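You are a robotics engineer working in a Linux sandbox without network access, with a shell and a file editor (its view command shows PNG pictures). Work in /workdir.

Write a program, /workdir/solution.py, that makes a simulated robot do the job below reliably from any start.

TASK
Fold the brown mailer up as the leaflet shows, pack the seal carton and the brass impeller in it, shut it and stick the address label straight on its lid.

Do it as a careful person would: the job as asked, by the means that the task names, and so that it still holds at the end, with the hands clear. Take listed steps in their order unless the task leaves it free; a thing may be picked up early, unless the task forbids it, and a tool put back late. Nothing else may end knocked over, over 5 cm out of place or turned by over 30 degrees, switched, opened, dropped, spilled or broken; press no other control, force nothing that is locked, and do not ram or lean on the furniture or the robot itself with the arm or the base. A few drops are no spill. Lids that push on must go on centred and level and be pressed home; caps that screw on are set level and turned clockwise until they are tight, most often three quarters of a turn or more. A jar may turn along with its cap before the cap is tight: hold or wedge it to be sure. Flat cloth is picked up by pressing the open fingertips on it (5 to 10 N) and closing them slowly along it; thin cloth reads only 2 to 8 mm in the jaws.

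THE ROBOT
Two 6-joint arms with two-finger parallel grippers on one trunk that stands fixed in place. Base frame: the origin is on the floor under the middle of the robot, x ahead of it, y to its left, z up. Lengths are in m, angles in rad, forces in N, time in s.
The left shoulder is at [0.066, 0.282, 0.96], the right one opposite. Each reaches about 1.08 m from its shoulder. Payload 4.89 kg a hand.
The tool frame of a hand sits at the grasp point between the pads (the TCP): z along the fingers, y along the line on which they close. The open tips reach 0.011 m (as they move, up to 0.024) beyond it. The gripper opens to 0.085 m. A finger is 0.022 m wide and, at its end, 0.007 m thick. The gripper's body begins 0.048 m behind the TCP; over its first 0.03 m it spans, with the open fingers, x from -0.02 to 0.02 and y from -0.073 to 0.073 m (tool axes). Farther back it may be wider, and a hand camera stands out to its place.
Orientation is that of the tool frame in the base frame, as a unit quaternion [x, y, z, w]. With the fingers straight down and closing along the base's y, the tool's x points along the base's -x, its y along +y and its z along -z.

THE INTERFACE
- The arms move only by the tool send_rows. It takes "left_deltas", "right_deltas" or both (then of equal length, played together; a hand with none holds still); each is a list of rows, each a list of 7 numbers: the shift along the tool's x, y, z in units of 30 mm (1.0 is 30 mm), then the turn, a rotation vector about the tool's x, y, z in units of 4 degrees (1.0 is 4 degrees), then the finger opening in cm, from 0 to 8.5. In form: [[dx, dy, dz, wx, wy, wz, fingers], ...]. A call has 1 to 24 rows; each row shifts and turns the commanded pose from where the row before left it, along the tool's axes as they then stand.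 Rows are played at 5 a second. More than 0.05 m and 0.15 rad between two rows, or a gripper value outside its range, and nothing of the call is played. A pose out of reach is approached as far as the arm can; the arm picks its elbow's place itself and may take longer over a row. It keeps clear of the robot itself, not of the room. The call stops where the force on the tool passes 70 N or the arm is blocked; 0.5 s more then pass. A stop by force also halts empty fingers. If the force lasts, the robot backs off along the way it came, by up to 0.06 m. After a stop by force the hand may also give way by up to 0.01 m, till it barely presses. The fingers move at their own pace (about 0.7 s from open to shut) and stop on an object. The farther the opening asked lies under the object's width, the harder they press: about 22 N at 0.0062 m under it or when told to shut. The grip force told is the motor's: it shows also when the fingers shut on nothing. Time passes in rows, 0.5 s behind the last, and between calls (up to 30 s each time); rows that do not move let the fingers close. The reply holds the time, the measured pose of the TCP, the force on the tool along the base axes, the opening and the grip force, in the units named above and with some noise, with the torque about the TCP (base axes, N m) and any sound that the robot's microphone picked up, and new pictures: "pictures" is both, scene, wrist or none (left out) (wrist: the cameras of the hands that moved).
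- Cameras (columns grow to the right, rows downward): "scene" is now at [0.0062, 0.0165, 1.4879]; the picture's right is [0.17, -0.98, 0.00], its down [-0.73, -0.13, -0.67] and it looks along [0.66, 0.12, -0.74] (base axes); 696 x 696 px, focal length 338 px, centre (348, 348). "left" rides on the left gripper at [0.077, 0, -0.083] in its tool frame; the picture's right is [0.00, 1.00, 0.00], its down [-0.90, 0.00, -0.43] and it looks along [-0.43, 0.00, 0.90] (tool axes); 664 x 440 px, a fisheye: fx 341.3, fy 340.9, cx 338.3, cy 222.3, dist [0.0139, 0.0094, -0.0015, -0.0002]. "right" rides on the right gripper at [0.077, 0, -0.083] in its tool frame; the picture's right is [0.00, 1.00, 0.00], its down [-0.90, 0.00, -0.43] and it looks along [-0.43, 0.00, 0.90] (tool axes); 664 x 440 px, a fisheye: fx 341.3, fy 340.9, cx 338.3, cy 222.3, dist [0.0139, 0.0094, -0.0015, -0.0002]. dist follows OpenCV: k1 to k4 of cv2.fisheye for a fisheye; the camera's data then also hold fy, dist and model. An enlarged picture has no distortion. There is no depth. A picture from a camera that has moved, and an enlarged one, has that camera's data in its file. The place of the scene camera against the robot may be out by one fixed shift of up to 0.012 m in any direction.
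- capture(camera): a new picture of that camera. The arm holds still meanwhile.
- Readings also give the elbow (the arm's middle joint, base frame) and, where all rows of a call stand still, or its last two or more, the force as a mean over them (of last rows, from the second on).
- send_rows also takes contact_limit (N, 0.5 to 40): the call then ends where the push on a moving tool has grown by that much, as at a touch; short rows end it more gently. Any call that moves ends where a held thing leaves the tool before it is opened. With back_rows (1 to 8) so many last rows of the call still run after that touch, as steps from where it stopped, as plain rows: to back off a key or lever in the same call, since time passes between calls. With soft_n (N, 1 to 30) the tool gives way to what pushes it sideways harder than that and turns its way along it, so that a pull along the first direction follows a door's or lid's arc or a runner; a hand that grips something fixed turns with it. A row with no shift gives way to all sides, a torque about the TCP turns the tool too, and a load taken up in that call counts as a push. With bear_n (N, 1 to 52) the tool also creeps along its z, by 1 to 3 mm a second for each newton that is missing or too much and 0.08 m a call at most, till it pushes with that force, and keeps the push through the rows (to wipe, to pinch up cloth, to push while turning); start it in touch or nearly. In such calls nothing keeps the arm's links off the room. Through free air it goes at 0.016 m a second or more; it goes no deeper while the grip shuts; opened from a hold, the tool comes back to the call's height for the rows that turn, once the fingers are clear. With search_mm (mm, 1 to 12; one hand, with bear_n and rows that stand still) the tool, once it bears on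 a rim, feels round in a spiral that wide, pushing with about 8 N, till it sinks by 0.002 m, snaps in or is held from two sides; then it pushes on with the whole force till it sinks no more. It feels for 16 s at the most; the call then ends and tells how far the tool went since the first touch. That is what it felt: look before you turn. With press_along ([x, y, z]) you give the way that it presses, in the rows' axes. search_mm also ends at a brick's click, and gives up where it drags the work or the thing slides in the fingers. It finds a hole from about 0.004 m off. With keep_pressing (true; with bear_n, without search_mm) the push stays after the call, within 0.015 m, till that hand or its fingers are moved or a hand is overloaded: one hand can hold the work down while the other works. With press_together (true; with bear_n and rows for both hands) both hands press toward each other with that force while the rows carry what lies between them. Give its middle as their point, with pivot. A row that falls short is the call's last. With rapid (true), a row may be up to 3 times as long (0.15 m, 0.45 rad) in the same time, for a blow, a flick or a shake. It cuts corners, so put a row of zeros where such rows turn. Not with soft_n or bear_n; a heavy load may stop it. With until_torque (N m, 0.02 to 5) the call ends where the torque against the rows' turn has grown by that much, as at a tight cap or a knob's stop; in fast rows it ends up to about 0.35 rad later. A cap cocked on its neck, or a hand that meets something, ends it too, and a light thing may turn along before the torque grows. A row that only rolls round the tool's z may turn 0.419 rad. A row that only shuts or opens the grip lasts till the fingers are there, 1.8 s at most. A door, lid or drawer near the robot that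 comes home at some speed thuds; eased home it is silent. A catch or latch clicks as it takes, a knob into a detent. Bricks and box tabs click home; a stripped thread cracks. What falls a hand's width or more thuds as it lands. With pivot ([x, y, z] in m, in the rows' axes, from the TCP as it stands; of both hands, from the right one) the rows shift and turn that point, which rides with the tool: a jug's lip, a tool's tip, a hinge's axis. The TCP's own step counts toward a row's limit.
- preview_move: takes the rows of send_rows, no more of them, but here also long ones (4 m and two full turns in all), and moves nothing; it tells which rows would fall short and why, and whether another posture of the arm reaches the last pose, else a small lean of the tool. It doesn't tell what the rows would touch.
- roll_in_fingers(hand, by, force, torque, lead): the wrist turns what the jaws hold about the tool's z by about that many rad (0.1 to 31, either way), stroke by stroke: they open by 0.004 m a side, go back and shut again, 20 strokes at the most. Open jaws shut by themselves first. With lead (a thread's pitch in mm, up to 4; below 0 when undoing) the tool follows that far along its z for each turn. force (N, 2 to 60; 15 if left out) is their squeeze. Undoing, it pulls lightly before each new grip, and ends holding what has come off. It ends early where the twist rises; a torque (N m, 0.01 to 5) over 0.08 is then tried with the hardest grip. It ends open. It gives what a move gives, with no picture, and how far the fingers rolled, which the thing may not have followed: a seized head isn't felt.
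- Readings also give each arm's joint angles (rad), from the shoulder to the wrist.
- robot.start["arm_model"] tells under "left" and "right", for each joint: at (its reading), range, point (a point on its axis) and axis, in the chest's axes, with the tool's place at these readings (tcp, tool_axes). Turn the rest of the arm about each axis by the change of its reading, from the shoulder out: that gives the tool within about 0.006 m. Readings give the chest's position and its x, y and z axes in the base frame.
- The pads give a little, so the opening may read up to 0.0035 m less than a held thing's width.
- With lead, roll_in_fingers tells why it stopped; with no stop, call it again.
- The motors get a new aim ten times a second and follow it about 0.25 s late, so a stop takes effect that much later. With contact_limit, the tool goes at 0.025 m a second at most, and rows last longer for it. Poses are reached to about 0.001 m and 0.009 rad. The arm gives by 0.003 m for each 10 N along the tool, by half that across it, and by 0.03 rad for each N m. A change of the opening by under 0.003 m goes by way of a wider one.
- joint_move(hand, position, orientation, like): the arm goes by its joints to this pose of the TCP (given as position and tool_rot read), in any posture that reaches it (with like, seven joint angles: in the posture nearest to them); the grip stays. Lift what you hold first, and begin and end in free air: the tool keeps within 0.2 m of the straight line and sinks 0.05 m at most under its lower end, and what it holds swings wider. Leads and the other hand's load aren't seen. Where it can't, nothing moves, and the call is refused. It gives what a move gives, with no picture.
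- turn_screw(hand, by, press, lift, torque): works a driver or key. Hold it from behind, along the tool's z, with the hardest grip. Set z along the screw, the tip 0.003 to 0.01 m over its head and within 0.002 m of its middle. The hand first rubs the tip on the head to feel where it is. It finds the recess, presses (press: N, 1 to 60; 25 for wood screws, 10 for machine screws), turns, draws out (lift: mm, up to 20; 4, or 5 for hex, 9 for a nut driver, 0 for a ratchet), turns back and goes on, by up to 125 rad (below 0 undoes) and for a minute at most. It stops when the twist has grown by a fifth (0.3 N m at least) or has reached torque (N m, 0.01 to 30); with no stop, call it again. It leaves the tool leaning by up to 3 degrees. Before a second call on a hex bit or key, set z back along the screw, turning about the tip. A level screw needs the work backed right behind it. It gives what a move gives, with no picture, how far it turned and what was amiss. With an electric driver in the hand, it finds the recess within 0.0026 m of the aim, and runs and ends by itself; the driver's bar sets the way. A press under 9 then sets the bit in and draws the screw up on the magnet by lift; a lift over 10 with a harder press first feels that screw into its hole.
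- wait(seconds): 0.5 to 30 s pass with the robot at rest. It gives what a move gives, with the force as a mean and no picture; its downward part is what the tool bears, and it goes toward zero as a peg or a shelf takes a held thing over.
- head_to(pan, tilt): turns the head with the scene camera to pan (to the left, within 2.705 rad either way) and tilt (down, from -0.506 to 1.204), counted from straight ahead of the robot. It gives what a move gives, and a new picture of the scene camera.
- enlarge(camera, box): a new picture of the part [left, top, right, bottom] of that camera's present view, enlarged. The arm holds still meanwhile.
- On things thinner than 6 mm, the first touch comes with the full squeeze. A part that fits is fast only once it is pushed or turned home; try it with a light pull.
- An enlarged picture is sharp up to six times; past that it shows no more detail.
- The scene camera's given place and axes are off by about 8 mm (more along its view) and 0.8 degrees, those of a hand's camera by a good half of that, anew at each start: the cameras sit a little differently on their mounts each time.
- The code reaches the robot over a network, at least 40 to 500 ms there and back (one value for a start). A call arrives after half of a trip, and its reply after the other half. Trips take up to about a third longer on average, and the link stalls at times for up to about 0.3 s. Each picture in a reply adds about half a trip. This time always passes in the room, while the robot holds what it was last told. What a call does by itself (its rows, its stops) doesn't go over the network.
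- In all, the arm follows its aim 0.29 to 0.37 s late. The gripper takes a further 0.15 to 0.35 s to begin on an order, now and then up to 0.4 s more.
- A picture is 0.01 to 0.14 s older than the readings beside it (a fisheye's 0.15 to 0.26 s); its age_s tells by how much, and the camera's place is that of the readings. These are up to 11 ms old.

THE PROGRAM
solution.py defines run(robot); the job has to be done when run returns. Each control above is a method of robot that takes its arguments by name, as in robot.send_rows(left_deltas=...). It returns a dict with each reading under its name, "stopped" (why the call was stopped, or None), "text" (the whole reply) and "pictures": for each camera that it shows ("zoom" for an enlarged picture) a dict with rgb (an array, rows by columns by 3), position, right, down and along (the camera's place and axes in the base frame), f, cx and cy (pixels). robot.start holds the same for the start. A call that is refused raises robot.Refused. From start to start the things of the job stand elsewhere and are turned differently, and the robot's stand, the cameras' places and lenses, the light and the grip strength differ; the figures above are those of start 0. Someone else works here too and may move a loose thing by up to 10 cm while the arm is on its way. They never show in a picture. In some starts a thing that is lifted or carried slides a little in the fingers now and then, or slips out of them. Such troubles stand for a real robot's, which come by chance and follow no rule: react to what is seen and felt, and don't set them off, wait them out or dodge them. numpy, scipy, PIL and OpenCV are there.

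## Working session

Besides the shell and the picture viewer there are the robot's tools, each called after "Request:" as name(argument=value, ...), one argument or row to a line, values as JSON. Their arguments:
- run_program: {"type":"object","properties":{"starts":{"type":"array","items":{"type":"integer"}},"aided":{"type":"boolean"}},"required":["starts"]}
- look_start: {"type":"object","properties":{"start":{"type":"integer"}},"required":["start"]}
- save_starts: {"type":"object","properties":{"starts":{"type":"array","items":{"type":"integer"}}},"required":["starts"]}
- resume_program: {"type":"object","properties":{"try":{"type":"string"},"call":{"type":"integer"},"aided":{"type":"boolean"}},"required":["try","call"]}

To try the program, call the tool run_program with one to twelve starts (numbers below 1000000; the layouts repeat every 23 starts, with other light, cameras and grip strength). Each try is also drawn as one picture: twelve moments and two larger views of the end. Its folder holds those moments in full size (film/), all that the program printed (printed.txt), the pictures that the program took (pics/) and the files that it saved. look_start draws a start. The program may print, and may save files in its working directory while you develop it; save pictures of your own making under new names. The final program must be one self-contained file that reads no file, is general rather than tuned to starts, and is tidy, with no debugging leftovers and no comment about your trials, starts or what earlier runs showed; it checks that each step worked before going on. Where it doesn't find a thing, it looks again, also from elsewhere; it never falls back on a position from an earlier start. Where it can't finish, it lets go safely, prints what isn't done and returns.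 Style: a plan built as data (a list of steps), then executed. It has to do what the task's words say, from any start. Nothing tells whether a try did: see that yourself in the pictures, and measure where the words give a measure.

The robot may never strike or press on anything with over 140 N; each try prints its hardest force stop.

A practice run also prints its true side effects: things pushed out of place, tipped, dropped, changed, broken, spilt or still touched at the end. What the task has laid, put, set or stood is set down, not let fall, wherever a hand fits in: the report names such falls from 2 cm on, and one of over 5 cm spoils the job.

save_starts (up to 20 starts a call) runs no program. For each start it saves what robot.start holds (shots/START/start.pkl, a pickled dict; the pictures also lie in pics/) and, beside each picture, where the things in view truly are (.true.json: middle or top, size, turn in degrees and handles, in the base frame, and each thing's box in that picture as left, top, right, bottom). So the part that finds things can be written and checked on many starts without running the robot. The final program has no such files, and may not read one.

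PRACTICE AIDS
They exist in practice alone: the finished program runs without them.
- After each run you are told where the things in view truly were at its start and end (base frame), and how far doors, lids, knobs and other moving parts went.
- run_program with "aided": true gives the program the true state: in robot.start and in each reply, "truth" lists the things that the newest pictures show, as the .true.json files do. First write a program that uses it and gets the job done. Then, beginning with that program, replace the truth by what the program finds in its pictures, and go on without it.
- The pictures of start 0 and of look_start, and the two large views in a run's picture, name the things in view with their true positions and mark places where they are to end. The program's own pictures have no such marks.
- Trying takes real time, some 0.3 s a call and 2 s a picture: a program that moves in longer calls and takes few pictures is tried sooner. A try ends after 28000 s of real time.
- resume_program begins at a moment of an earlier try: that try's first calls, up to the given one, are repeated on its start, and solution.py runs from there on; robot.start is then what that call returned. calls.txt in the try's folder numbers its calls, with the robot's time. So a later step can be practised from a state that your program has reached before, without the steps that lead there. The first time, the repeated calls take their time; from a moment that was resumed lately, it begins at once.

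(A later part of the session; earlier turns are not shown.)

View /tmp/a.png

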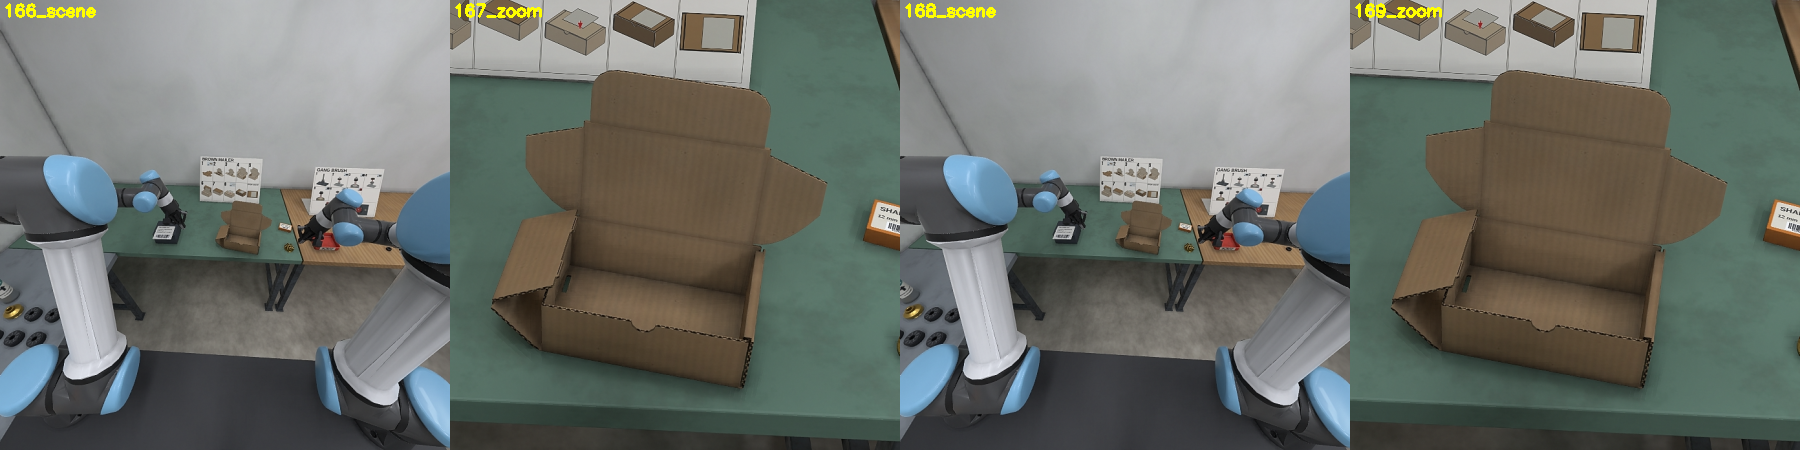

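```bash
cd /workdir && wc -l dev/core.py dev/see.py dev/route.py dev/steps.py && cat dev/steps.py
```

```text
  190 dev/core.py
  282 dev/see.py
  122 dev/route.py
  770 dev/steps.py
 1364 total


# ---------------------------------------------------------------- what is known of the things

class Job:
    """The robot, and the things as they were last seen."""

    def __init__(self, robot):
        self.robot, self.arms, self.eyes = robot, Arms(robot), Eyes(robot)
        self.box = self.table = self.held = None
        self.places = {}
        self.attempt = 0

    def find_box(self, expected={}):
        """Look where the mailer is and how its creases stand, above all those whose expected angles are given."""
        loose = {'x': 8, 'y': 8, 'yaw': 4, **{c: 4 for c in ('back', 'lid') if c in self.box}, **dict.fromkeys(expected, 15)}
        best, best_state = 0.55, None
        for reach, turned in ((0, 0), (130, 48), (300, 180)):
            state = {**self.box, **expected}
            if reach:
                state = search(MAILER, state, self.eyes.take('scene'), reach, state['yaw'] + np.arange(-turned, turned, 6), 5)[1]
                state['yaw'] = (state['yaw'] + 180) % 360 - 180
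            picture = self.eyes.close_up(np.vstack(mailer(state, self.eyes.scene.place()[0])))
            for crease in expected:
                state = swept(state, picture, crease)
            agreement, state = fit(MAILER, state, [picture], loose)
            if agreement > best + 0.05:
                best, best_state = agreement, state
            if best > 0.75:
                break
        if best_state is None:
            raise Failed('the mailer does not look as it should')
        self.box, self.arms.frame = best_state, frame_of(best_state)
        return self.box

    def box_has_moved(self):
        before, now = place_of(self.box), place_of(self.find_box())
        return np.abs((now - before) * (1, 1, 3)).max() > 6

    def find(self, look, pictures, reach):
        """Seek a loose thing within reach of where it was last seen. True if it was found."""
        state = self.places.get(look) or {'x': 820, 'y': 50, 'yaw': 0, 'z': LABEL.height}
        yaws = {CARTON: np.arange(-90, 90, 15), IMPELLER: [0], LABEL: np.arange(-45, 45, 10)}[look]
        score, state, picture = max(((*search(look, state, p, reach, yaws, 3), p) for p in pictures), key=lambda hit: hit[0])
        if look is LABEL:
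            score, state = fit(look, state, [picture], {'x': 8, 'y': 8, 'yaw': 8}, reaches=(10, 6, 4, 4))
            found = score > 0.85
        else:
            score, state = search(look, state, picture, 8, state['yaw'] + np.arange(-12, 13, 2) * (look is CARTON), 1)
            found = score > (0.6 if look is CARTON else 0.45)
        if found:
            self.places[look] = state
        return found

    def find_anywhere(self, look):
        """Seek a thing all over the table: with the hands out of the way, then from above with a hand's camera."""
        self.places.pop(look, None)
        hand = 'left' if look is LABEL else 'right'
        for view in (but(ASIDE, y=-150), but(ASIDE, x=420, y=-100), pose(330, 130, 230, az=-45), pose(250, 0, 230, az=-20)):
            self.arms.go(hand, sided(hand, view), still=2)
            half = table_grid(600, 1050, *((50, 600) if hand == 'left' else (-450, 100)), 50).reshape(-1, 3)
            if self.find(look, [self.eyes.take(hand), self.eyes.close_up(half)], 550):
                return
        raise Failed(f'the {look.shape.__name__} is nowhere to be seen')


def sided(hand, p): return p if hand == 'right' else mirrored(p)
def both(*path): return {hand: [sided(hand, p) for p in path] for hand in HANDS}
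def go(job, hand, *path, **options): return job.arms.go(hand, *(sided(hand, p) for p in path), **options)
def holds_card(job, hand): return 1 < job.arms.gap(hand) < 6


PARK = pose(190, -70, 130, az=-110, lx=20, ly=-15)
ASIDE = pose(290, -70, 150, az=-100, lx=15, ly=-10)


def survey(job):
    """Find the blank, set the three cameras right against each other on it, and map the table."""
    arms, eyes = job.arms, job.eyes
    if job.attempt:
        arms.frame = Frame(600, 50)
        arms.move(both(pose(400, 0, 250)))
        job.robot.head_to(pan=0.1, tilt=0.8)
        eyes.take('scene')
    pictures = [eyes.scene]
    score, box = search(MAILER, {'x': 800, 'y': 60}, eyes.scene, 330, range(-180, 180, 6), 6)
    if score < 0.35:
        return False
    middle = frame_of(box).point([*MIDDLE, 0])
    arms.frame, views = Frame(np.clip(middle[0], 720, 780), np.clip(middle[1], 0, 150)), []
    for view in (pose(230, 0, 200, az=0), pose(190, -40, 230), pose(150, 0, 170, az=-180)):
        arms.move(both(view), still=2)
        views += [eyes.take(hand) for hand in HANDS]
        pictures += [eyes.take('scene')]
    views += [eyes.close_up(np.vstack(mailer(box, eyes.scene.place()[0])), margin=30)]
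    agreement, job.box = fit(MAILER, box, views, {'x': 30, 'y': 30, 'yaw': 10}, list(MOUNT_ERROR), (40, 25, 12, 7, 4, 4))
    edge, pictures = table_edge(views[:2] + views[4:6]), pictures[::-1] + views[:6]
    if agreement < 0.8 or edge is None:
        return False
    for look in (LABEL, CARTON, IMPELLER):
        if not job.find(look, pictures[3:4] + views[look is not LABEL:6:2], 550):
            job.find_anywhere(look)
    job.table = Table(edge, pictures, job.box, job.places)
    return True


# ---------------------------------------------------------------- folding the tray

def lies_ready(job):
    return (abs(job.table.inland(place_of(job.box)[:2]) - OVERHANG) < 6 and abs(job.box['yaw'] - job.table.edge.yaw) < 2)


def slide_blank(job):
    """One stroke towards the edge, with a fingertip in each of two notches of the outline."""
    arms = job.arms
    if lies_ready(job):
        return True
    start = place_of(job.box)
    notches, end, last = job.table.route(start)
    stops = [start, end + LAST_PULL * job.table.edge.axes[:, 1], end] if last else [start, end]
    way = np.vstack([between(a, b, 3 + int(abs(b - a)[2] / 8))[1:] for a, b in zip(stops, stops[1:])])
    notches = notches[np.argsort(-laid(notches, (start + end) / 2)[:, 1])]
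    az = 90 * round(-1 - (start[2] + end[2]) / 180)
    half_tip = vec(7, 11) if az % 180 else vec(11, 7)

    def tip(hand, notch, place, room, z):
        p = Frame(*place).to_base(pose(*(notch + np.sign(notch) * (half_tip + room)), z, az))
        p[4:6] = lean_for(hand, p[:2])
        return arms.frame.from_base(but(p, dz=abs(tool_axes(p)[2, :2]) @ (11, 7)))

    def tips(*path): return {hand: [tip(hand, notch, *stop) for stop in path] for hand, notch in zip(HANDS, notches)}

    arms.move({hand: [but(arms.aim(hand), z=max(arms.aim(hand)[2], 110))] + path
               for hand, path in tips((start, 6, 110), (start, 6, 35)).items()})
    if job.box_has_moved():
        return False
    start, bearing = place_of(job.box), dict(bear_n=4, keep_pressing=True)
    arms.move(tips((start, 6, 14), (start, 6, 1)), step=15, still=1)
    if job.table.inland(laid(notches + 12 * np.sign(notches), np.r_[[start], way])).min() < 15:
        bearing = {}
    arms.move(tips((start, 6, 1)), still=2, **bearing)
    z = 1 + np.mean([arms.aim(hand)[2] - path[0][2] for hand, path in tips((start, 6, 1)).items()])
    arms.move(tips(*[(place, 0.6 if last else 3, z) for place in (start, *way)]), step=14, swing=4, still=1, **bearing)
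    arms.move(tips((end, 5, 3), (end, 5, 40)))
    job.box.update(x=end[0], y=end[1], yaw=end[2])
    job.find_box()
    return lies_ready(job)


def behind_tuck(angle):
    """A leaning fingertip under the far end of the lid, which stands at this angle to the table."""
    off, lower = np.interp(angle, [0, 30, 60, 90], [28, 24, 17, 9]), np.interp(angle, [30, 90], [0, 12])
    out, lean = np.interp(angle, [25, 60], [200, 190]), np.interp(angle, [25, 60], [2, 15])
    return pose(54, 56.5 + out * cosd(angle) + off * sind(angle), 1.5 + out * sind(angle) - off * cosd(angle) - lower,
                az=lean - 180, lx=np.interp(angle, [30, 90], [58, 48]), ly=lean)


def behind_back_wall(angle, x=35, height=48):
    return pose(x, 56.5 + height * cosd(angle) + 11 * sind(angle), 1.5 + height * sind(angle) - 11 * cosd(angle),
                az=-160, lx=np.interp(angle, [90, 135], [35, 25]), ly=np.interp(angle, [90, 135], [32, 0]))


def come_behind_lid(job):
    start = min(job.box['back'] - 12, 58)
    go(job, 'right', pose(170, 60, 150, az=-180, lx=45), pose(150, 170, 150, az=-180, lx=50), but(behind_tuck(start), dx=100, dy=10),
       but(behind_tuck(start), dy=10), *map(behind_tuck, np.linspace(start + 12, 94, 3)), still=1)


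def raise_back(job):
    """Tip the blank over the edge to get a finger under the lid, hold the floor down and bend the back wall well over."""
    arms, tipping = job.arms, pose(0, -100, 16, ly=-50)
    if job.box.get('back', 0) < 35:
        ready = pose(110, 262, 30, az=-178, lx=58, ly=2)
        arms.move({'left': [but(tipping, z=70), but(tipping, z=30)], 'right': [pose(130, 200, 90, az=-180, lx=40), but(ready, dz=15)]})
        job.find_box()
        if not lies_ready(job):
            return False
        arms.move({'left': [tipping], 'right': [ready]})
        arms.go('left', but(tipping, z=-11), step=8)
        arms.go('right', but(ready, x=54, y=255), step=20)
        arms.go('left', tipping, pose(0, -90, 40, ly=-55), pose(-15, 2, 45, ly=-66), pose(-15, 2, 24, ly=-66), step=20)
        arms.go('left', pose(-15, 2, 12, ly=-66), step=4)
        if not arms.press('left', 30):
            return False
        arms.go('right', *map(behind_tuck, range(25, 91, 13)), step=30)
    else:
        come_behind_lid(job)
    arms.go('right', behind_back_wall(93, 50, 170), behind_back_wall(95, 45, 100), behind_back_wall(95), step=30)
    arms.go('right', *map(behind_back_wall, (110, 128)), step=15)
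    arms.go('right', *map(behind_back_wall, (140, 150, 157)), step=8, still=2)
    arms.wait(15)
    arms.go('right', *map(behind_back_wall, (140, 120, 100, 80, 65)), step=12)
    arms.go('right', but(behind_back_wall(60), x=175, dy=10, dz=20), pose(220, 60, 140, az=-135, lx=20))
    return job.find_box({'back': 83, 'lid': 0})['back'] > 70


def under_front_wall(angle, overlap=14):
    """A fingertip, leaning by 45 degrees, that bears the front wall at this angle."""
    wall, finger = vec(cosd(angle), sind(angle)), vec(1, 1) / np.sqrt(2)
    touch = 62.9 * wall - overlap * (finger if angle < 45 else wall)
    out, z = vec(56.5, 1.5) + touch + 1.5 * wall[::-1] * (1, -1) + 11 * finger * (1, -1)
    return pose(22, -out, z, ly=-45)


def raise_front(job):
    """Hold the floor down and bend the overhanging front wall up and over."""
    arms, start = job.arms, job.box.get('front', 0) - 8
    arms.move({'left': [pose(-60, -30, 80, lx=-28, ly=-20), pose(-20, 20, 30, lx=-28, ly=-12), pose(-20, 20, 13, lx=-28, ly=-12)],
               'right': [pose(200, 0, 140, az=-135, lx=20), pose(120, -150, 80, ly=-45), pose(30, -150, 10, ly=-45)]})
    if not arms.press('left', 35):
        return False
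    arms.go('right', but(under_front_wall(start), dy=-25), *map(under_front_wall, np.linspace(start, 90, 8)),
            *(under_front_wall(a, 13) for a in (105, 120, 132)), step=15, still=8)
    arms.go('right', *map(under_front_wall, (110, 85, 60)), pose(50, -105, 90, ly=-40), PARK, ASIDE)
    return job.find_box({'front': 72})['front'] > 38


GRIP = pose(45, -56.5, 22, az=0, lx=18)


def leave_front_wall(job, hand):
    free = but(sided(hand, job.arms.aim(hand)), gap=24)
    go(job, hand, free, still=2)
    go(job, hand, drawn_back(free, 75), but(PARK, az=-60), ASIDE)


def hold_front(job, hand):
    """Take the front wall in one hand and set the other hand free."""
    arms, free, ready = job.arms, other(hand), but(GRIP, dy=-10, gap=60)
    go(job, hand, but(PARK, az=-60), but(drawn_back(ready, 85), dx=25), drawn_back(ready, 60), ready)
    go(job, hand, but(GRIP, gap=14), still=2)
    go(job, hand, GRIP, still=4)
    if not holds_card(job, hand):
        leave_front_wall(job, hand)
        job.find_box({'front': 72})
        return False
    if arms.aim(free)[1] > -30:
        arms.go(free, but(arms.aim(free), dz=20))
        go(job, free, pose(60, -5, 110, lx=28, ly=-12), PARK, ASIDE)
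    else:
        leave_front_wall(job, free)
    job.box['front'] = 90
    job.find_box()
    return True


def fold_ears(job, hand):
    """Sweep the two ears of this side in, far past square."""
    def at(end, x, y, z, bearing):
        return pose(x, end * y, z, az=-180 + end * bearing, lx=55 * cosd(bearing), ly=end * 55 * sind(bearing))

    ears = {f'{hand} front ear': -1, f'{hand} back ear': 1}
    go(job, hand, PARK)
    for ear, end in ears.items():
        if job.box.get(ear, 0) < 70:
            go(job, hand, *(at(end, *p) for p in ((165, 100, 45, 30), (130, 80, 17, 30), (126, 52, 17, 20), (112, 32, 18, 5),
                                                  (92, 24, 20, -10), (72, 27, 22, -20), (61, 37, 22, -25))), step=25, still=4)
            go(job, hand, *(at(end, *p) for p in ((72, 24, 24, -20), (125, 16, 28, 0), (175, 0, 45, 0))))
    go(job, hand, PARK, ASIDE)
    box = job.find_box(dict.fromkeys(ears, 88))
    return min(box[ear] for ear in ears) >= 70


def right_back_wall(job):
    """Push the back wall upright again, so that its ears come to lie inside the side walls."""
    go(job, 'right', PARK)
    come_behind_lid(job)
    go(job, 'right', behind_tuck(80), but(behind_tuck(80), x=190), PARK, ASIDE)
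    return job.find_box({'back': 83})['back'] > 76


def under_side(angle, overlap=22):
    """A leaning fingertip under the front edge of the side flap, which stands at this angle."""
    off = np.interp(angle, [0, 30, 60, 90], [17, 18, 16, 13])
    return pose(93.2 + 104 * cosd(angle) + off * sind(angle), -52 + 0.707 * overlap,
                1.5 + 104 * sind(angle) - off * cosd(angle) - 0.707 * overlap, ly=-45)


def roll_side(job, hand):
    """Raise a side flap, roll it over the ears between the open fingers, and press its tabs into their slots."""
    arms, flap = job.arms, [f'{hand} {part}' for part in ('outer', 'top', 'inner')]

    def jaws(x, z, lean, gap, y=0, ly=0):
        return pose(x + gap / 2 * cosd(lean), y, z - gap / 2 * sind(lean), lx=lean, ly=ly, gap=gap)

    def off_table(p): return but(p, dy=min(0, -14 - job.table.inland(arms.frame.point(sided(hand, p)[:3])[:2])) * (p[2] < 10))

    low = off_table(but(under_side(-3, 20), dz=-15))
    go(job, hand, PARK, pose(200, -90, 40, ly=-45), but(low, dy=-30), low)
    go(job, hand, *(off_table(under_side(a)) for a in (0, 12, 25, 40, 55, 70, 87)), step=20)
    go(job, hand, jaws(104, 104, 10, 0, -25, -30), jaws(104, 104, 12, 70, -25, -30), step=15, still=2)
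    go(job, hand, jaws(84, 102, 20, 70, -8, -10), jaws(65, 94, 20, 70), jaws(50, 82, 20, 70), step=20)
    go(job, hand, jaws(45, 62, 15, 62), jaws(50, 42, 8, 48), jaws(62, 34, 0, 36, 10, -15), step=10)
    clicks, pinch = arms.clicks, pose(89.8, 24, 21, ly=-35, gap=6.5)
    for _ in range(4):
        go(job, hand, pose(86, 22, 26, ly=-35, gap=24), pinch, step=8, still=3)
< truncated lines 303-479 >
...urn False


def fold_tuck(job):
    """Swing the tuck flap forward, then bend it further between the open fingers."""
    def jaws(front, up, behind): return on_lid(job, pose(15, (behind - front) / 2, 109.6 + up, az=0, lx=45, gap=front + behind))

    arms, start = job.arms, job.box.get('tuck', 0)
    arms.go('right', but(BESIDE_LID, z=230))
    if start < 30:
        arms.go('right', tuck_grip(job, start, 45, 70), tuck_grip(job, start, 45))
        arms.go('right', tuck_grip(job, start, 14), still=1)
        arms.go('right', tuck_grip(job, start), still=3)
        arms.go('right', *(tuck_grip(job, a) for a in np.linspace(start, 82, 6)[1:]), still=5)
        arms.go('right', *(tuck_grip(job, a) for a in (62, 43)))
        arms.go('right', tuck_grip(job, 43, 24), still=2)
        arms.go('right', tuck_grip(job, 43, 24, 65))
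    arms.go('right', but(jaws(22, 66, 16), dx=45), jaws(22, 52, 16), jaws(29, 25, 9), jaws(32, 6, 6),
            jaws(32, -6 - 4 * job.attempt, 2), step=15, still=2)
    arms.go('right', jaws(32, 6, 6), jaws(30, 30, 12), step=15)
    arms.go('right', but(jaws(30, 30, 12), x=140), BESIDE_LID)
    return job.find_box({'tuck': 60})['tuck'] > 48


def swing_wings(job):
    """Swing each wing in while the other hand holds the lid, and let both go."""
    wings = {f'{hand} wing': 54 for hand in HANDS}
    for hand in HANDS[::-1]:
        go(job, hand, *(wing_grip(job, a) for a in range(15, 106, 15)), still=2)
        go(job, hand, *(wing_grip(job, a) for a in (88, 71, 54)))
    job.arms.move(both(wing_grip(job, 54, 24)), still=2)
    job.arms.move(both(wing_grip(job, 54, 24, 55), wing_jaws(job, 24, 95, 16)))
    box = job.find_box(wings)
    return min(box[wing] for wing in wings) > 35


def wing_jaws(job, front, out, behind):
    return on_lid(job, pose(81.8 + out, (behind - front) / 2, 56, az=0, lx=65, gap=front + behind))


def pinch_wings(job):
    """Fold the wings flat onto the lid between the fingers: they spring back to stand square."""
    def path(*stops): return {hand: [sided(hand, wing_jaws(job, *s)) for s in stops] for hand in hands}

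    arms, wings = job.arms, {f'{hand} wing': 93 for hand in HANDS}
    hands = [hand for hand in HANDS if job.box[f'{hand} wing'] < 86] or HANDS
    arms.move(path((24, 70, 16), (24, 34, 16)))
    arms.move(path((27, 12, 13), (30, -4, 10), (30, -18, 4), (26, -28, 3)), step=12)
    arms.move(path((14, -30, 2.5)), step=15, still=1)
    arms.move(path((7.5 - job.attempt, -30, 1.5)), still=4 + 10 * job.attempt)
    arms.move(path((14, -30, 4), (28, -26, 6), (32, -10, 10), (30, 10, 12), (30, 60, 12), (24, 95, 16)), step=15)
    box = job.find_box(wings)
    return min(box[wing] for wing in wings) >= 86 - 4 * job.attempt


def behind_lid(lid, gap, below, lift=0, lean=0, tilt=0):
    """The open hand astride the tuck's crease, its rear fingertip on the lid that far below it."""
    y, z = vec(np.interp(lid, [0, 25], [62, 57]), 64.4) + (109.6 - below) * vec(-sind(lid), cosd(lid)) + 1.5 * vec(cosd(lid), sind(lid))
    return pose(20, y - gap / 2 * cosd(tilt), z - gap / 2 * sind(tilt) + lift + 11 * sind(lean), az=0, lx=lean, ly=-tilt, gap=gap)


def astride(lid, tuck, below):
    """Lid and tuck flap between the fingers, the flap bent to that angle."""
    half = 90 - tuck / 2
    return behind_lid(lid, 2 * (below * sind(half) + 1.5 * cosd(half)), below, tilt=lid - half)


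def shut_lid(job):
    """Hold the tray down, swing the lid over with the tuck flap bent in between the fingers, and press it home."""
    arms, holding = job.arms, pose(98, 0, 76, az=0, lx=22)
    arms.move({'left': [mirrored(p) for p in (pose(170, 0, 140, az=0, lx=35), but(holding, z=100), holding)],
               'right': [pose(170, 40, 190, az=0, lx=45, gap=52), pose(110, 45, 235, az=0, lx=45, gap=80)]})
    if not arms.press('left', 15):
        return False
    if job.box['lid'] < 25:
        arms.go('right', behind_lid(-12, 80, 10, 50, 40, -10), behind_lid(-12, 80, 10, 0, 40, -10))
        arms.go('right', behind_lid(5, 80, 10, 0, 35, -14), behind_lid(25, 80, 12, 0, 20, -18), behind_lid(45, 80, 16, tilt=-20), step=18)
    else:
        arms.go('right', behind_lid(45, 80, 16, 60, tilt=-20), behind_lid(45, 80, 16, tilt=-20), step=25)
    arms.go('right', behind_lid(45, 72, 26, tilt=-24),
            *(astride(*a) for a in ((45, 56, 38), (45, 70, 39), (45, 82, 39), (46, 93, 39), (48, 104, 38))),
            behind_lid(52, 40, 36, tilt=19), step=15, still=1)
    arms.go('right', *(behind_lid(lid, 40, below, tilt=tilt) for lid, below, tilt in (
        (60, 36, 26), (66, 35, 26), (72, 33, 17), (78, 32, 7), (85, 32, -6))), step=8)
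    for lid in (90, 94, 97):
        arms.go('right', behind_lid(lid, 40, 32, tilt=-16), step=4, still=2)
        if arms.force('right')[2] > 12:
            break
    arms.wait(3)
    arms.go('right', but(arms.aim('right'), dz=15), step=3)
    arms.move({'right': [but(arms.aim('right'), dz=70), SIDE_VIEW], 'left': [but(arms.aim('left'), dz=30), mirrored(SIDE_VIEW)]})
    return is_shut(job)


SIDE_VIEW = pose(215, -10, 140, az=0, lx=48, gap=85)


def is_shut(job):
    """Look across the top of the mailer: no card may show where an open lid would be."""
    def outline(lid): return view.outline(mailer({**box, 'lid': lid}, view.place()[0]))

    job.arms.move(both(SIDE_VIEW), still=2)
    job.box['back'] = 90
    job.find_box({'lid': 90, 'tuck': 88})
    view = job.eyes.take('right')
    box = fit(MAILER, {**job.box, 'lid': 90}, [view], {'x': 2, 'y': 2, 'yaw': 1})[1]
    job.box['lid'] = next((lid for lid in (0, 20, 45, 65, 78) if view.warm[outline(lid) > grown(outline(90), 1)].mean() > 0.5), 90)
    return job.box['lid'] == 90


# ---------------------------------------------------------------- the label

LABEL_PLACE, LID_TOP, TILE, CORNER = vec(19.5, -2.5), 65.5, 31.7, vec(33, 16)


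def by_corner(x, y, z, pitch, gap=0):
    """Holding the label by its front left corner; its front third hinges at y and z, and its middle is at x."""
    return opened(pose(x - CORNER[0], y - CORNER[1] * cosd(pitch), z + CORNER[1] * sind(pitch), az=-180, ly=pitch - 90), gap)


def face_label(job, picture):
    """Of the label's four ways round, take the one that has the feeder's body behind it."""
    state, behind = job.places[LABEL], table_grid(-35, 35, 68, 88, 5, LABEL.height) - TABLE * UP
    state['yaw'] = min(state['yaw'] + vec(0, 90, -90), key=lambda yaw: abs(yaw) / 200 + picture.read(
        picture.table, frame_of({**state, 'yaw': yaw}).point(behind)).mean())


def peel_label(job):
    """Grip a free corner of the label and peel it off its backing from the side."""
    arms, box = job.arms, job.arms.frame

    def corner(gap=0): return by_corner(0, -TILE / 2, LABEL.height, 32, gap)

    def peeled(first, second=0, third=0):
        return but(swung(corner(), vec(-TILE / 2, 0, LABEL.height), [0, first, 0]),
                   dx=TILE * (2 - cosd(second) - cosd(third)), dz=TILE * (sind(second) + sind(third)))

    def seen_from(view):
        arms.frame = frame_of(job.places[LABEL])
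        arms.go('left', view, still=2)
        picture = job.eyes.take('left')
        if not job.find(LABEL, [picture], 130):
            arms.frame = box
            job.find_anywhere(LABEL)
            return False
        face_label(job, picture)
        before, arms.frame = arms.frame, frame_of(job.places[LABEL])
        return np.linalg.norm(arms.frame.origin - before.origin) < 12 and abs(arms.frame.yaw - before.yaw) < 10

    if not (seen_from(pose(0, -50, 175, az=-170, ly=-25, gap=46)) and seen_from(but(drawn_back(corner(46), 65), dz=25))):
        arms.frame = box
        return False
    arms.go('left', drawn_back(corner(46), 40))
    arms.go('left', corner(46), step=15, still=1)
    arms.go('left', corner(10), still=1)
    arms.go('left', corner(), still=4)
    for angles in ((10,), (20,), (24,), (24, 4), (24, 8), (24, 14), (24, 22), (24, 24, 5), (24, 24, 12), (24, 24, 24)):
        if not ease(arms, 'left', peeled(*angles)):
            arms.go('left', opened(arms.aim('left'), 30), still=2)
            arms.go('left', drawn_back(arms.aim('left'), 60))
            arms.frame = box
            return False
    arms.go('left', but(peeled(24, 24, 24), dz=20), but(corner(), dz=120), step=20)
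    arms.frame = box
    return see_held_label(job)


def ease(arms, hand, goal):
    """Go to a pose against glue, giving it time to yield. True if the hand got there."""
    for _ in range(8):
        stopped = arms.go(hand, goal, swing=4, still=3, contact_limit=5)
        for _ in range(8):
            if np.linalg.norm(arms.force(hand)) > 5:
                arms.wait(2)
        if not stopped:
            return True
    return False


def see_held_label(job):
    """Let the label hang straight down and measure how it sits in the fingers."""
    job.arms.go('left', pose(-220, -30, 165, az=-180), still=4)
    job.held = {'hand': job.arms.measured('left', 0), 'beside': CORNER[0], 'beyond': CORNER[1] + TILE / 2, 'askew': 0, 'swing': 0}
    picture = job.eyes.close_up(held_label(job.held, None)[0], margin=50)
    agreement, seen = fit(HELD_LABEL, job.held, [picture], {'beside': 6, 'beyond': 6, 'askew': 8, 'swing': 4}, reaches=(36, 20, 12, 7, 4, 4))
    if agreement > 0.6:
        job.held = seen
    return picture.pale[picture.outline(held_label(job.held, None)) > 0].mean() > 0.5


def lay_label(job):
    """Lower the label onto its far edge, lay it down, pin it with the other hand and let go."""
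    def tilted(angle, gap=0):
        grip = by_corner(0, TILE * (1.5 - 2 * cosd(angle)), LID_TOP + 2 * TILE * sind(angle), 35, gap)
        grip = but(grip, dx=CORNER[0] - job.held['beside'], dy=CORNER[1] + TILE / 2 - job.held['beyond'])
        return but(swung(grip, np.zeros(3), [0, 0, -job.held['askew']]), dx=LABEL_PLACE[0], dy=LABEL_PLACE[1])

    arms, pin = job.arms, pose(LABEL_PLACE[0] + 28, LABEL_PLACE[1], LID_TOP, az=0, lx=35)
    job.find_box()
    arms.go('left', but(tilted(50), dx=-150, dz=70), but(tilted(50), dx=-60, dz=40), but(tilted(50), dz=25), still=2)
    arms.go('left', *map(tilted, (52, 45, 37, 30, 22, 15, 7, 0)), step=6, still=1)
    arms.go('right', but(pin, x=120, dz=40), but(pin, dz=30), but(pin, dz=13))
    pinned = arms.press('right', 8)
    for gap in (4, 8, 14):
        arms.go('left', tilted(0, gap), still=3)
    arms.go('left', drawn_back(tilted(0, 14), 45), step=5)
    arms.go('left', drawn_back(tilted(0, 14), 80), mirrored(ASIDE))
    arms.go('right', but(pin, dz=15))
    return pinned


def press_label(job):
    """Press the label on all over, and look that it lies straight on a lid that is still shut."""
    arms, pressed = job.arms, []
    for i, j in ((0, 0), (0, 1), (1, 1), (1, 0), (1, -1), (0, -1), (-1, -1), (-1, 0), (-1, 1)):
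        spot = pose(*(LABEL_PLACE + TILE * vec(i, j)), LID_TOP, az=0, lx=10)
        arms.go('right', but(arms.aim('right'), z=LID_TOP + 14), but(spot, dz=14), but(spot, dz=7))
        pressed.append(arms.go('right', but(spot, dz=-15), contact_limit=8))
    arms.go('right', but(arms.aim('right'), z=LID_TOP + 30), SIDE_VIEW)
    shut = is_shut(job)
    job.places[LABEL] = {**job.box, **dict(zip('xy', arms.frame.point([*LABEL_PLACE, 0]))), 'z': LID_TOP}
    picture = job.eyes.close_up(label(job.places[LABEL], None)[0])
    agreement, job.places[LABEL] = fit(LABEL_ON_CARD, job.places[LABEL], [picture], {'x': 10, 'y': 10, 'yaw': 8})
    x, y, yaw = local_place(job, LABEL)
    return all(pressed) and shut and agreement > 0.7 and abs(yaw) < 5 and np.hypot(*(LABEL_PLACE - (x, y))) < 12


def clear_hands(job):
    job.arms.move(both(but(ASIDE, z=220, gap=60)), still=2)
    return all(np.linalg.norm(job.arms.force(hand)) < 5 for hand in HANDS)


def let_go(job):
    """Set down what is carried, open the fingers and take the hands up and away."""
    arms = job.arms
    if holds_part(job):
        arms.go('right', but(arms.aim('right'), z=3), contact_limit=4)
    for hand in HANDS:
        arms.resync(hand, turned=True)
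        arms.go(hand, opened(arms.aim(hand), min(arms.gap(hand) + 14, 85)), still=2)
        arms.go(hand, drawn_back(arms.aim(hand), 70), contact_limit=20)
        arms.go(hand, but(arms.aim(hand), z=max(arms.aim(hand)[2], 200)), contact_limit=20)


# ---------------------------------------------------------------- the plan

Step = namedtuple('Step', 'what action arguments tries back', defaults=((), 3, 0))

PLAN = [
    Step('find the things on the table', survey),
    Step('put the seal carton within easy reach', make_room, (CARTON,), tries=5),
    Step('put the brass impeller within easy reach', make_room, (IMPELLER,), tries=5),
    Step('slide the blank to the edge of the table', slide_blank, tries=9),
    Step('raise the back wall', raise_back, back=1),
    Step('raise the front wall', raise_front),
    Step('hold the front wall with the right hand', hold_front, ('right',)),
    Step('fold the left ears', fold_ears, ('left',)),
    Step('hold the front wall with the left hand', hold_front, ('left',)),
    Step('fold the right ears', fold_ears, ('right',)),
    Step('set the back wall upright', right_back_wall),
    Step('roll and lock the right side wall', roll_side, ('right',), tries=1),
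    Step('change hands on the front wall', hold_front, ('right',)),
    Step('roll and lock the left side wall', roll_side, ('left',), tries=1),
    Step('push the tray onto the table', push_inland, ('right',), tries=1),
    Step('press the right side wall home', seat_wall, ('right',)),
    Step('press the left side wall home', seat_wall, ('left',)),
    Step('pack the seal carton', pack, (CARTON,), tries=5),
    Step('pack the brass impeller', pack, (IMPELLER,), tries=5),
    Step('hold the lid by its left wing', take_wing, ('left',)),
    Step('fold the tuck flap', fold_tuck),
    Step('take the right wing', take_wing, ('right',)),
    Step('swing the wings in', swing_wings, tries=1),
    Step('crease the wings', pinch_wings),
    Step('shut the lid', shut_lid),
    Step('peel the label off the feeder', peel_label, tries=6),
    Step('lay the label on the lid', lay_label, tries=1),
    Step('press the label on', press_label, tries=1),
    Step('take the hands away', clear_hands),
]


def run(robot):
    job, failures, at = Job(robot), [0] * len(PLAN), 0
    try:
        while at < len(PLAN):
            step, job.attempt = PLAN[at], failures[at]
            if step.action(job, *step.arguments):
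                at += 1
                continue
            failures[at] += 1
            if failures[at] >= step.tries:
                raise Failed('its check failed')
            at -= step.back
        print('The mailer is folded, packed, shut and labelled.')
    except (Failed, robot.Refused) as reason:
        print(f'Could not {PLAN[at].what}: {reason}. Not done: {"; ".join(step.what for step in PLAN[at:])}.')
        with contextlib.suppress(Failed, robot.Refused):
            let_go(job)
```

```bash
cd /workdir && cat dev/core.py && cat dev/hook.py mk.sh res.sh lg.sh && ls runs/053_start24/pics | tail -20
```

```text
import contextlib
import re
from collections import namedtuple
import cv2
import numpy as np
from scipy.spatial.transform import Rotation

HANDS = ('left', 'right')
TABLE = 740.0
UP = np.array([0., 0., 1.])


class Failed(Exception):
    """A step did not have the effect it should have."""


def sind(a): return np.sin(np.radians(a))
def cosd(a): return np.cos(np.radians(a))
def vec(*a): return np.array(a, float)
def turn(v): return Rotation.from_rotvec(np.radians(v)).as_matrix()
def turn_z(a): return turn([0, 0, a])
def other(hand): return HANDS[hand == 'left']


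def pose(x, y, z, az=-90, lx=0, ly=0, gap=0):
    """Fingertip place, bearing of the hand camera, lean of the hand towards x and y, opening."""
    return vec(x, y, z, az, lx, ly, gap)


def but(p, **changes):
    """Pose p with some entries set (x=...) or shifted (dx=...)."""
    p = p.copy()
    names = ('x', 'y', 'z', 'az', 'lx', 'ly', 'gap')
    for name, value in changes.items():
        if name in names:
            p[names.index(name)] = value
        else:
            p[names.index(name[1:])] += value
    return p


def mirrored(p):
    return p * vec(-1, 1, 1, -1, -1, 1, 1) - vec(0, 0, 0, 180, 0, 0, 0)


def tool_axes(p):
    return turn([-p[5], p[4], 0]) @ turn_z(p[3]) @ np.diag([1., -1., -1.])


def tip_reach(gap):
    """How far the fingertips stand beyond the tool's centre point."""
    return np.sqrt(57.5 ** 2 - (np.clip(gap, 0, 85) / 2 - 5.5) ** 2) - 33.6


def tcp(p):
    axes = tool_axes(p)
    return p[:3] - axes[:, 2] * tip_reach(p[6]), axes


def pose_of(tip, axes, gap, bearing):
    """The pose with these tool axes, its camera's bearing counted near the given one."""
    top = -axes[:, 2]
    lean = top[:2] / max(np.hypot(*top[:2]), 1e-9) * np.degrees(np.arccos(np.clip(top[2], -1, 1)))
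    camera = turn([-lean[1], lean[0], 0]).T @ axes[:, 0]
    return np.r_[tip, (np.degrees(np.arctan2(camera[1], camera[0])) - bearing + 180) % 360 - 180 + bearing, lean, gap]


def swung(p, centre, rotation):
    """Pose p turned about a point."""
    return pose_of(centre + turn(rotation) @ (p[:3] - centre), turn(rotation) @ tool_axes(p), p[6], p[3])


def opened(p, gap):
    """Pose p with another opening and the hand where it was."""
    return np.r_[p[:3] + tool_axes(p)[:, 2] * (tip_reach(gap) - tip_reach(p[6])), p[3:6], gap]


def drawn_back(p, distance):
    return np.r_[p[:3] - tool_axes(p)[:, 2] * distance, p[3:]]


class Frame:
    """A frame on the table top: at yaw 0 its x points to the robot's right and its y away from it."""

    def __init__(self, x, y, yaw=0.0):
        self.origin, self.yaw, self.axes = vec(x, y, TABLE), yaw, turn_z(yaw - 90)

    def point(self, p): return np.asarray(p, float) @ self.axes.T + self.origin
    def local(self, p): return (np.asarray(p, float) - self.origin) @ self.axes

    def to_base(self, p):
        return np.r_[self.point(p[:3]), p[3] + self.yaw - 90, self.axes[:2, :2] @ p[4:6], p[6]]

    def from_base(self, p):
        return np.r_[self.local(p[:3]), p[3] - self.yaw + 90, p[4:6] @ self.axes[:2, :2], p[6]]


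class Arms:
    """Moves the hands along poses given in self.frame."""

    def __init__(self, robot):
        self.robot, self.reading, self.frame = robot, robot.start, Frame(700, 0)
        self.target = {h: self.measured(h, self.gap(h) * (self.gap(h) > 2)) for h in HANDS}
        self.clicks = 0

    def gap(self, hand): return float(np.clip(1000 * self.reading[hand + '_finger_gap'], 0, 85))

    def measured(self, hand, gap):
        axes = Rotation.from_quat(self.reading[hand + '_tool_rot']).as_matrix()
        return pose_of(1000 * vec(*self.reading[hand + '_position']) + axes[:, 2] * tip_reach(gap), axes, gap, -180)

    def at(self, hand): return self.frame.from_base(self.measured(hand, self.target[hand][6]))
    def aim(self, hand): return self.frame.from_base(self.target[hand])

    def force(self, hand):
        return vec(*self.reading.get(hand + '_mean force', self.reading[hand + '_contact_force'])) @ self.frame.axes

    def resync(self, hand, turned=False):
        n = 6 if turned else 3
        self.target[hand][:n] = self.measured(hand, self.target[hand][6])[:n]

    def send(self, **call):
        self.reading = self.robot.send_rows(**call)
        self.clicks += sum(line.count('click') for line in self.reading['text'].splitlines() if 'heard' in line)
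        return self.reading

    def move(self, paths, step=45, swing=8.2, still=0, push=None, carrying=False, **options):
        """Play the hands' paths together, waypoint by waypoint. True if a touch or the loss of what is carried stopped them."""
        for h in paths:
            if np.linalg.norm(self.force(h)) < 3.5 and np.linalg.norm((self.at(h) - self.aim(h))[:3]) > 1.5:
                self.resync(h)
        count = max(map(len, paths.values()))
        ahead = [{h: self.frame.to_base(path[min(i, len(path) - 1)]) for h, path in paths.items()} for i in range(count)]
        ahead = self.divided(ahead, step, swing) + ahead[-1:] * still
        stopped, resumed = None, 0
        while ahead and not stopped:
            part, ahead = ahead[:24], ahead[24:]
            rows = {h + '_deltas': [self.row(a, b[h]) for a, b in zip([self.target[h]] + [p[h] for p in part], part)] for h in paths}
            if push is not None:
                way = tool_axes(self.target[next(iter(paths))]).T @ self.frame.axes @ push
                options['press_along'] = [float(x) for x in way / np.linalg.norm(way)]
            stopped = self.send(**rows, **options)['stopped']
            cut_short = re.search(r'row (\d+).*left the tool|out of reach.*?row (\d+)', f"{stopped}\n{self.reading['text']}")
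            for h in paths:
                self.target[h] = part[-1][h].copy()
                if stopped or cut_short or ('bear_n' in options and not ahead):
                    self.resync(h, turned=bool(stopped or cut_short))
            if stopped and 'as much as was asked' not in stopped and not cut_short:
                raise Failed(stopped)
            if cut_short and not (carrying and cut_short[1]):
                rest, stopped, resumed = part[int(cut_short[1] or cut_short[2]) - bool(cut_short[1]):] + ahead, None, resumed + 1
                if resumed > 6:
                    raise Failed('the arm does not get there')
                ahead = rest and self.divided(rest[:1], step, swing) + rest[1:]
        return bool(stopped)

    def divided(self, waypoints, step, swing):
        """The way through the waypoints in pieces that each fit into one row."""
        way = [{h: self.target[h] for h in waypoints[0]}]
        for end in waypoints:
            start, n = way[-1], 1
            while not all(self.fits(np.linspace(start[h], end[h], n + 1), step, swing) for h in end):
                n += 1
            way += [{h: opened(start[h] + (end[h] - start[h]) * i / n, end[h][6]) for h in end} for i in range(1, n + 1)]
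        return way[1:]

    def fits(self, poses, step, swing):
        rows = np.array([self.row(a, b) for a, b in zip(poses, poses[1:])])
        return (np.linalg.norm(rows[:, :3], axis=1).max() * 30 <= step + 1e-3
                and np.linalg.norm(rows[:, 3:6], axis=1).max() * 4 <= swing + 1e-3)

    @staticmethod
    def row(a, b):
        (p, axes), (q, next_axes) = tcp(a), tcp(b)
        spin = Rotation.from_matrix(axes.T @ next_axes).as_rotvec(degrees=True)
        return [round(float(x), 6) for x in (*(axes.T @ (q - p) / 30), *(spin / 4), b[6] / 10)]

    def go(self, hand, *path, **options): return self.move({hand: path}, **options)

    def wait(self, seconds): self.reading = self.robot.wait(seconds=seconds)

    def press(self, hand, newtons, way=-UP, rows=5):
        """Bear on what lies ahead and keep bearing. True once the force has built up."""
        for _ in range(5):
            self.go(hand, self.aim(hand), still=rows - 1, bear_n=newtons, keep_pressing=True, push=way)
            if -self.reading_force(hand) @ way > 0.7 * newtons:
                return True
        return False

    def reading_force(self, hand): return vec(*self.reading[hand + '_contact_force']) @ self.frame.axes


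# ---------------------------------------------------------------- development log
import time, traceback, pickle, base64, sys
np.set_printoptions(precision=1, suppress=True, linewidth=220)
STOP_AFTER, RESUME, LOG, TRUE, JOB = 99, None, [], {}, []


def note(*a):
    LOG.append(' '.join(str(x) for x in a))
    if 'LOCAL' in globals(): print(LOG[-1], flush=True)
    else: open('log.txt', 'w').write('\n'.join(LOG) + '\n')


def short(n): return ''.join(w[0] for w in n.split()).upper() if ' ' in n else n[0].upper() + n[1]
TRUE_NAMES = {'front': 'front wall', 'back': 'back wall', 'tuck': 'tuck flap', 'wing': 'lid wing', 'outer': 'outer wall', 'top': 'wall top', 'inner': 'inner wall'}
def true_angle(c): return TRUE.get('brown mailer ' + ' '.join(c.split()[:-1] + [TRUE_NAMES.get(c.split()[-1], c.split()[-1])]), {}).get('now')


def box_error(state):
    t = TRUE.get('brown mailer')
    if not t: return str(place_of(state))
    e = frame_of(state).local(1000 * vec(*t['centre']))
    return 'true-est(%.1f %.1f z%.1f yaw %.1f tilt %s)' % (*e, (t['yaw'] + 90 - state['yaw'] + 180) % 360 - 180, t['tilt'])


class Spy:
    def __init__(s, robot): s.r, s.start, s.Refused, s.n, s.seen, s.t = robot, robot.start, robot.Refused, 0, set(), 0
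    def __getattr__(s, name):
        def call(**k):
            r = getattr(s.r, name)(**k); s.n += 1; s.t = r.get('time_s', s.t)
            TRUE.update({t['name']: t for t in r.get('truth') or []})
            if name == 'send_rows':
                t = [l for l in r['text'].split('time_s')[0].strip().split('\n') if l and 'changed by as much' not in l]
                t += [l for l in r['text'].split('time_s')[-1].split('\n')[1:] if l and not l.startswith(('left_', 'right_', 'chest', 'head pan', 'left joints', 'right joints', 'stops so far'))]
                if r['stopped'] and not t and 'as much' not in r['stopped']: t = [r['stopped']]
                t = [l for l in t if not (l.startswith('hardest') and l in s.seen)]; s.seen |= set(t)
                if t: note('    c%d !!' % s.n, ' | '.join(t)[:230])
                if VERBOSE and JOB:
                    a = JOB[0].arms; a.reading = r
                    note('      c%d' % s.n, *[h[0].upper() + str(a.at(h)[:3]) + ' F' + str(a.force(h)) + ' g%.1f' % a.gap(h) for h in HANDS if h + '_deltas' in k], 'touch' if r['stopped'] else '')
            return r
        return call


VERBOSE = 'LOCAL' not in globals()
plain_fit, plain_find, plain_run = fit, Job.find, run


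def fit(look, state, pictures, loose, *a, **k):
    q, s = plain_fit(look, state, pictures, loose, *a, **k)
    if look is MAILER:
        note('    fit c%d q%.2f' % (JOB[0].robot.n, q), box_error(s), *['%s %.0f/%s' % (short(c), s[c], '%.0f' % true_angle(c) if true_angle(c) is not None else '?') for c in loose if c in PANELS])
    elif look is HELD_LABEL: note('    held label q%.2f' % q, {k: round(s[k], 1) for k in loose})
    else:
        t = TRUE.get('address label'); note('    label fit q%.2f' % q, place_of(s), t and (t['centre'], t['yaw'], t['tilt'], t['foot_top_z']))
    return q, s


def find(self, look, pictures, reach):
    ok = plain_find(self, look, pictures, reach); t = TRUE.get({CARTON: 'seal carton', IMPELLER: 'brass impeller', LABEL: 'address label'}[look])
    note('    find c%d' % self.robot.n, look.shape.__name__, ok, place_of(self.places[look]) if ok else '', 'true', t and vec(1000 * t['centre'][0], 1000 * t['centre'][1], t['yaw']))
    return ok
Job.find = find
plain_init = Job.__init__
def init(self, robot): plain_init(self, robot); JOB[:] = [self]; RESUME and restore(self)
Job.__init__ = init
LOOKS = {'c': CARTON, 'i': IMPELLER, 'l': LABEL}


def state_of(job):
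    r = lambda v: [round(float(x), 3) for x in v]
    return dict(box={k: round(float(v), 2) for k, v in job.box.items()}, places={k: {a: round(float(b), 2) for a, b in job.places[v].items()} for k, v in LOOKS.items() if v in job.places},
                mounts={k: r(v) for k, v in job.eyes.mounts.items()}, colours={k: r(v) for k, v in job.eyes.colours.items()}, target={k: r(v) for k, v in job.arms.target.items()},
                edge=r([*job.table.edge.origin[:2], job.table.edge.yaw]), frame=r([*job.arms.frame.origin[:2], job.arms.frame.yaw]))


def restore(job):
    S = RESUME[1]; job.box = S['box']; job.places = {LOOKS[k]: v for k, v in S['places'].items()}
    job.eyes.mounts.update({k: vec(*v) for k, v in S['mounts'].items()}); job.eyes.colours.update({k: vec(*v) for k, v in S['colours'].items()})
    job.arms.target = {k: vec(*v) for k, v in S['target'].items()}; job.arms.frame = Frame(*S['frame'])
    job.table = Table.__new__(Table); job.table.edge = Frame(*S['edge']); job.eyes.take('scene')


STATES = []
def logged(i, step):
    def action(job, *a):
        if RESUME and i < RESUME[0]: return True
        if i > STOP_AFTER: raise SystemExit
        if job.table:
            STATES.append(repr((i, job.robot.n, job.attempt, state_of(job))))
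            if 'LOCAL' in globals(): LOCAL(i, job)
            else: open('states.txt', 'w').write('\n'.join(STATES) + '\n')
        ok = 'raised'
        try:
            ok = step.action(job, *a); return ok
        finally:
            A = {c: true_angle(c) for c in PANELS if c != 'floor' and true_angle(c) is not None}
            note('%d %s: %s c%d t%.0f' % (i, step.action.__name__, ok, job.robot.n, job.robot.t), *['%s=%.0f' % (short(c), v) for c, v in A.items() if abs(v) > 2 and not (i > 13 and abs(v - 90) < 3)])
            if not ok or ok == 'raised': BRIEF.append('%d:%s' % (i, step.action.__name__))
    return step._replace(action=action)
BRIEF = []
PLAN = [logged(i, s) for i, s in enumerate(PLAN)]


def run(robot):
    spy = Spy(robot); TRUE.update({t['name']: t for t in robot.start.get('truth') or []})
    try: plain_run(spy)
    except SystemExit: pass
    except Exception: note(traceback.format_exc()); print(traceback.format_exc()[-600:])
    print('repeats', *BRIEF)
#!/bin/bash
cat dev/core.py dev/see.py dev/route.py dev/steps.py dev/hook.py > solution.py
[ -n "$1" ] && echo "$1" >> solution.py
python3 -c "import ast;ast.parse(open('solution.py').read())"
#!/bin/bash
# res.sh RUN START OLD_STEP NEW_STEP STOP_AFTER ["extra"] : build for resume; prints call number
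python3 - "$@" <<'P'
import sys,subprocess
run,start,old,new,stop=sys.argv[1:6]; extra=sys.argv[6] if len(sys.argv)>6 else ''
st=[eval(l) for l in open(f'/workdir/runs/{run}_start{start}/states.txt').read().strip().split('\n')]
i,call,att,S=[s for s in st if s[0]==int(old)][0]
subprocess.run(['./mk.sh',f'RESUME=({new},{S!r}); STOP_AFTER={stop}\n{extra}'],cwd='/workdir'); print('call',call)
P
#!/bin/bash
# lg.sh run start [from-step]
grep -v "^      c" runs/$1_start$2/log.txt | grep -v "as much as was asked" | awk -v f=${3:-0} 'BEGIN{on=(f==0)} {if(on)print} $1==f-1 && $2 ~ /:$/ {on=1}' | cut -c1-${4:-170}
152_scene.json
152_scene.png
153_scene.json
153_scene.png
158_zoom.json
158_zoom.png
159_scene.json
159_scene.png
160_zoom.json
160_zoom.png
165_zoom.json
165_zoom.png
166_scene.json
166_scene.png
167_zoom.json
167_zoom.png
168_scene.json
168_scene.png
169_zoom.json
169_zoom.png
```

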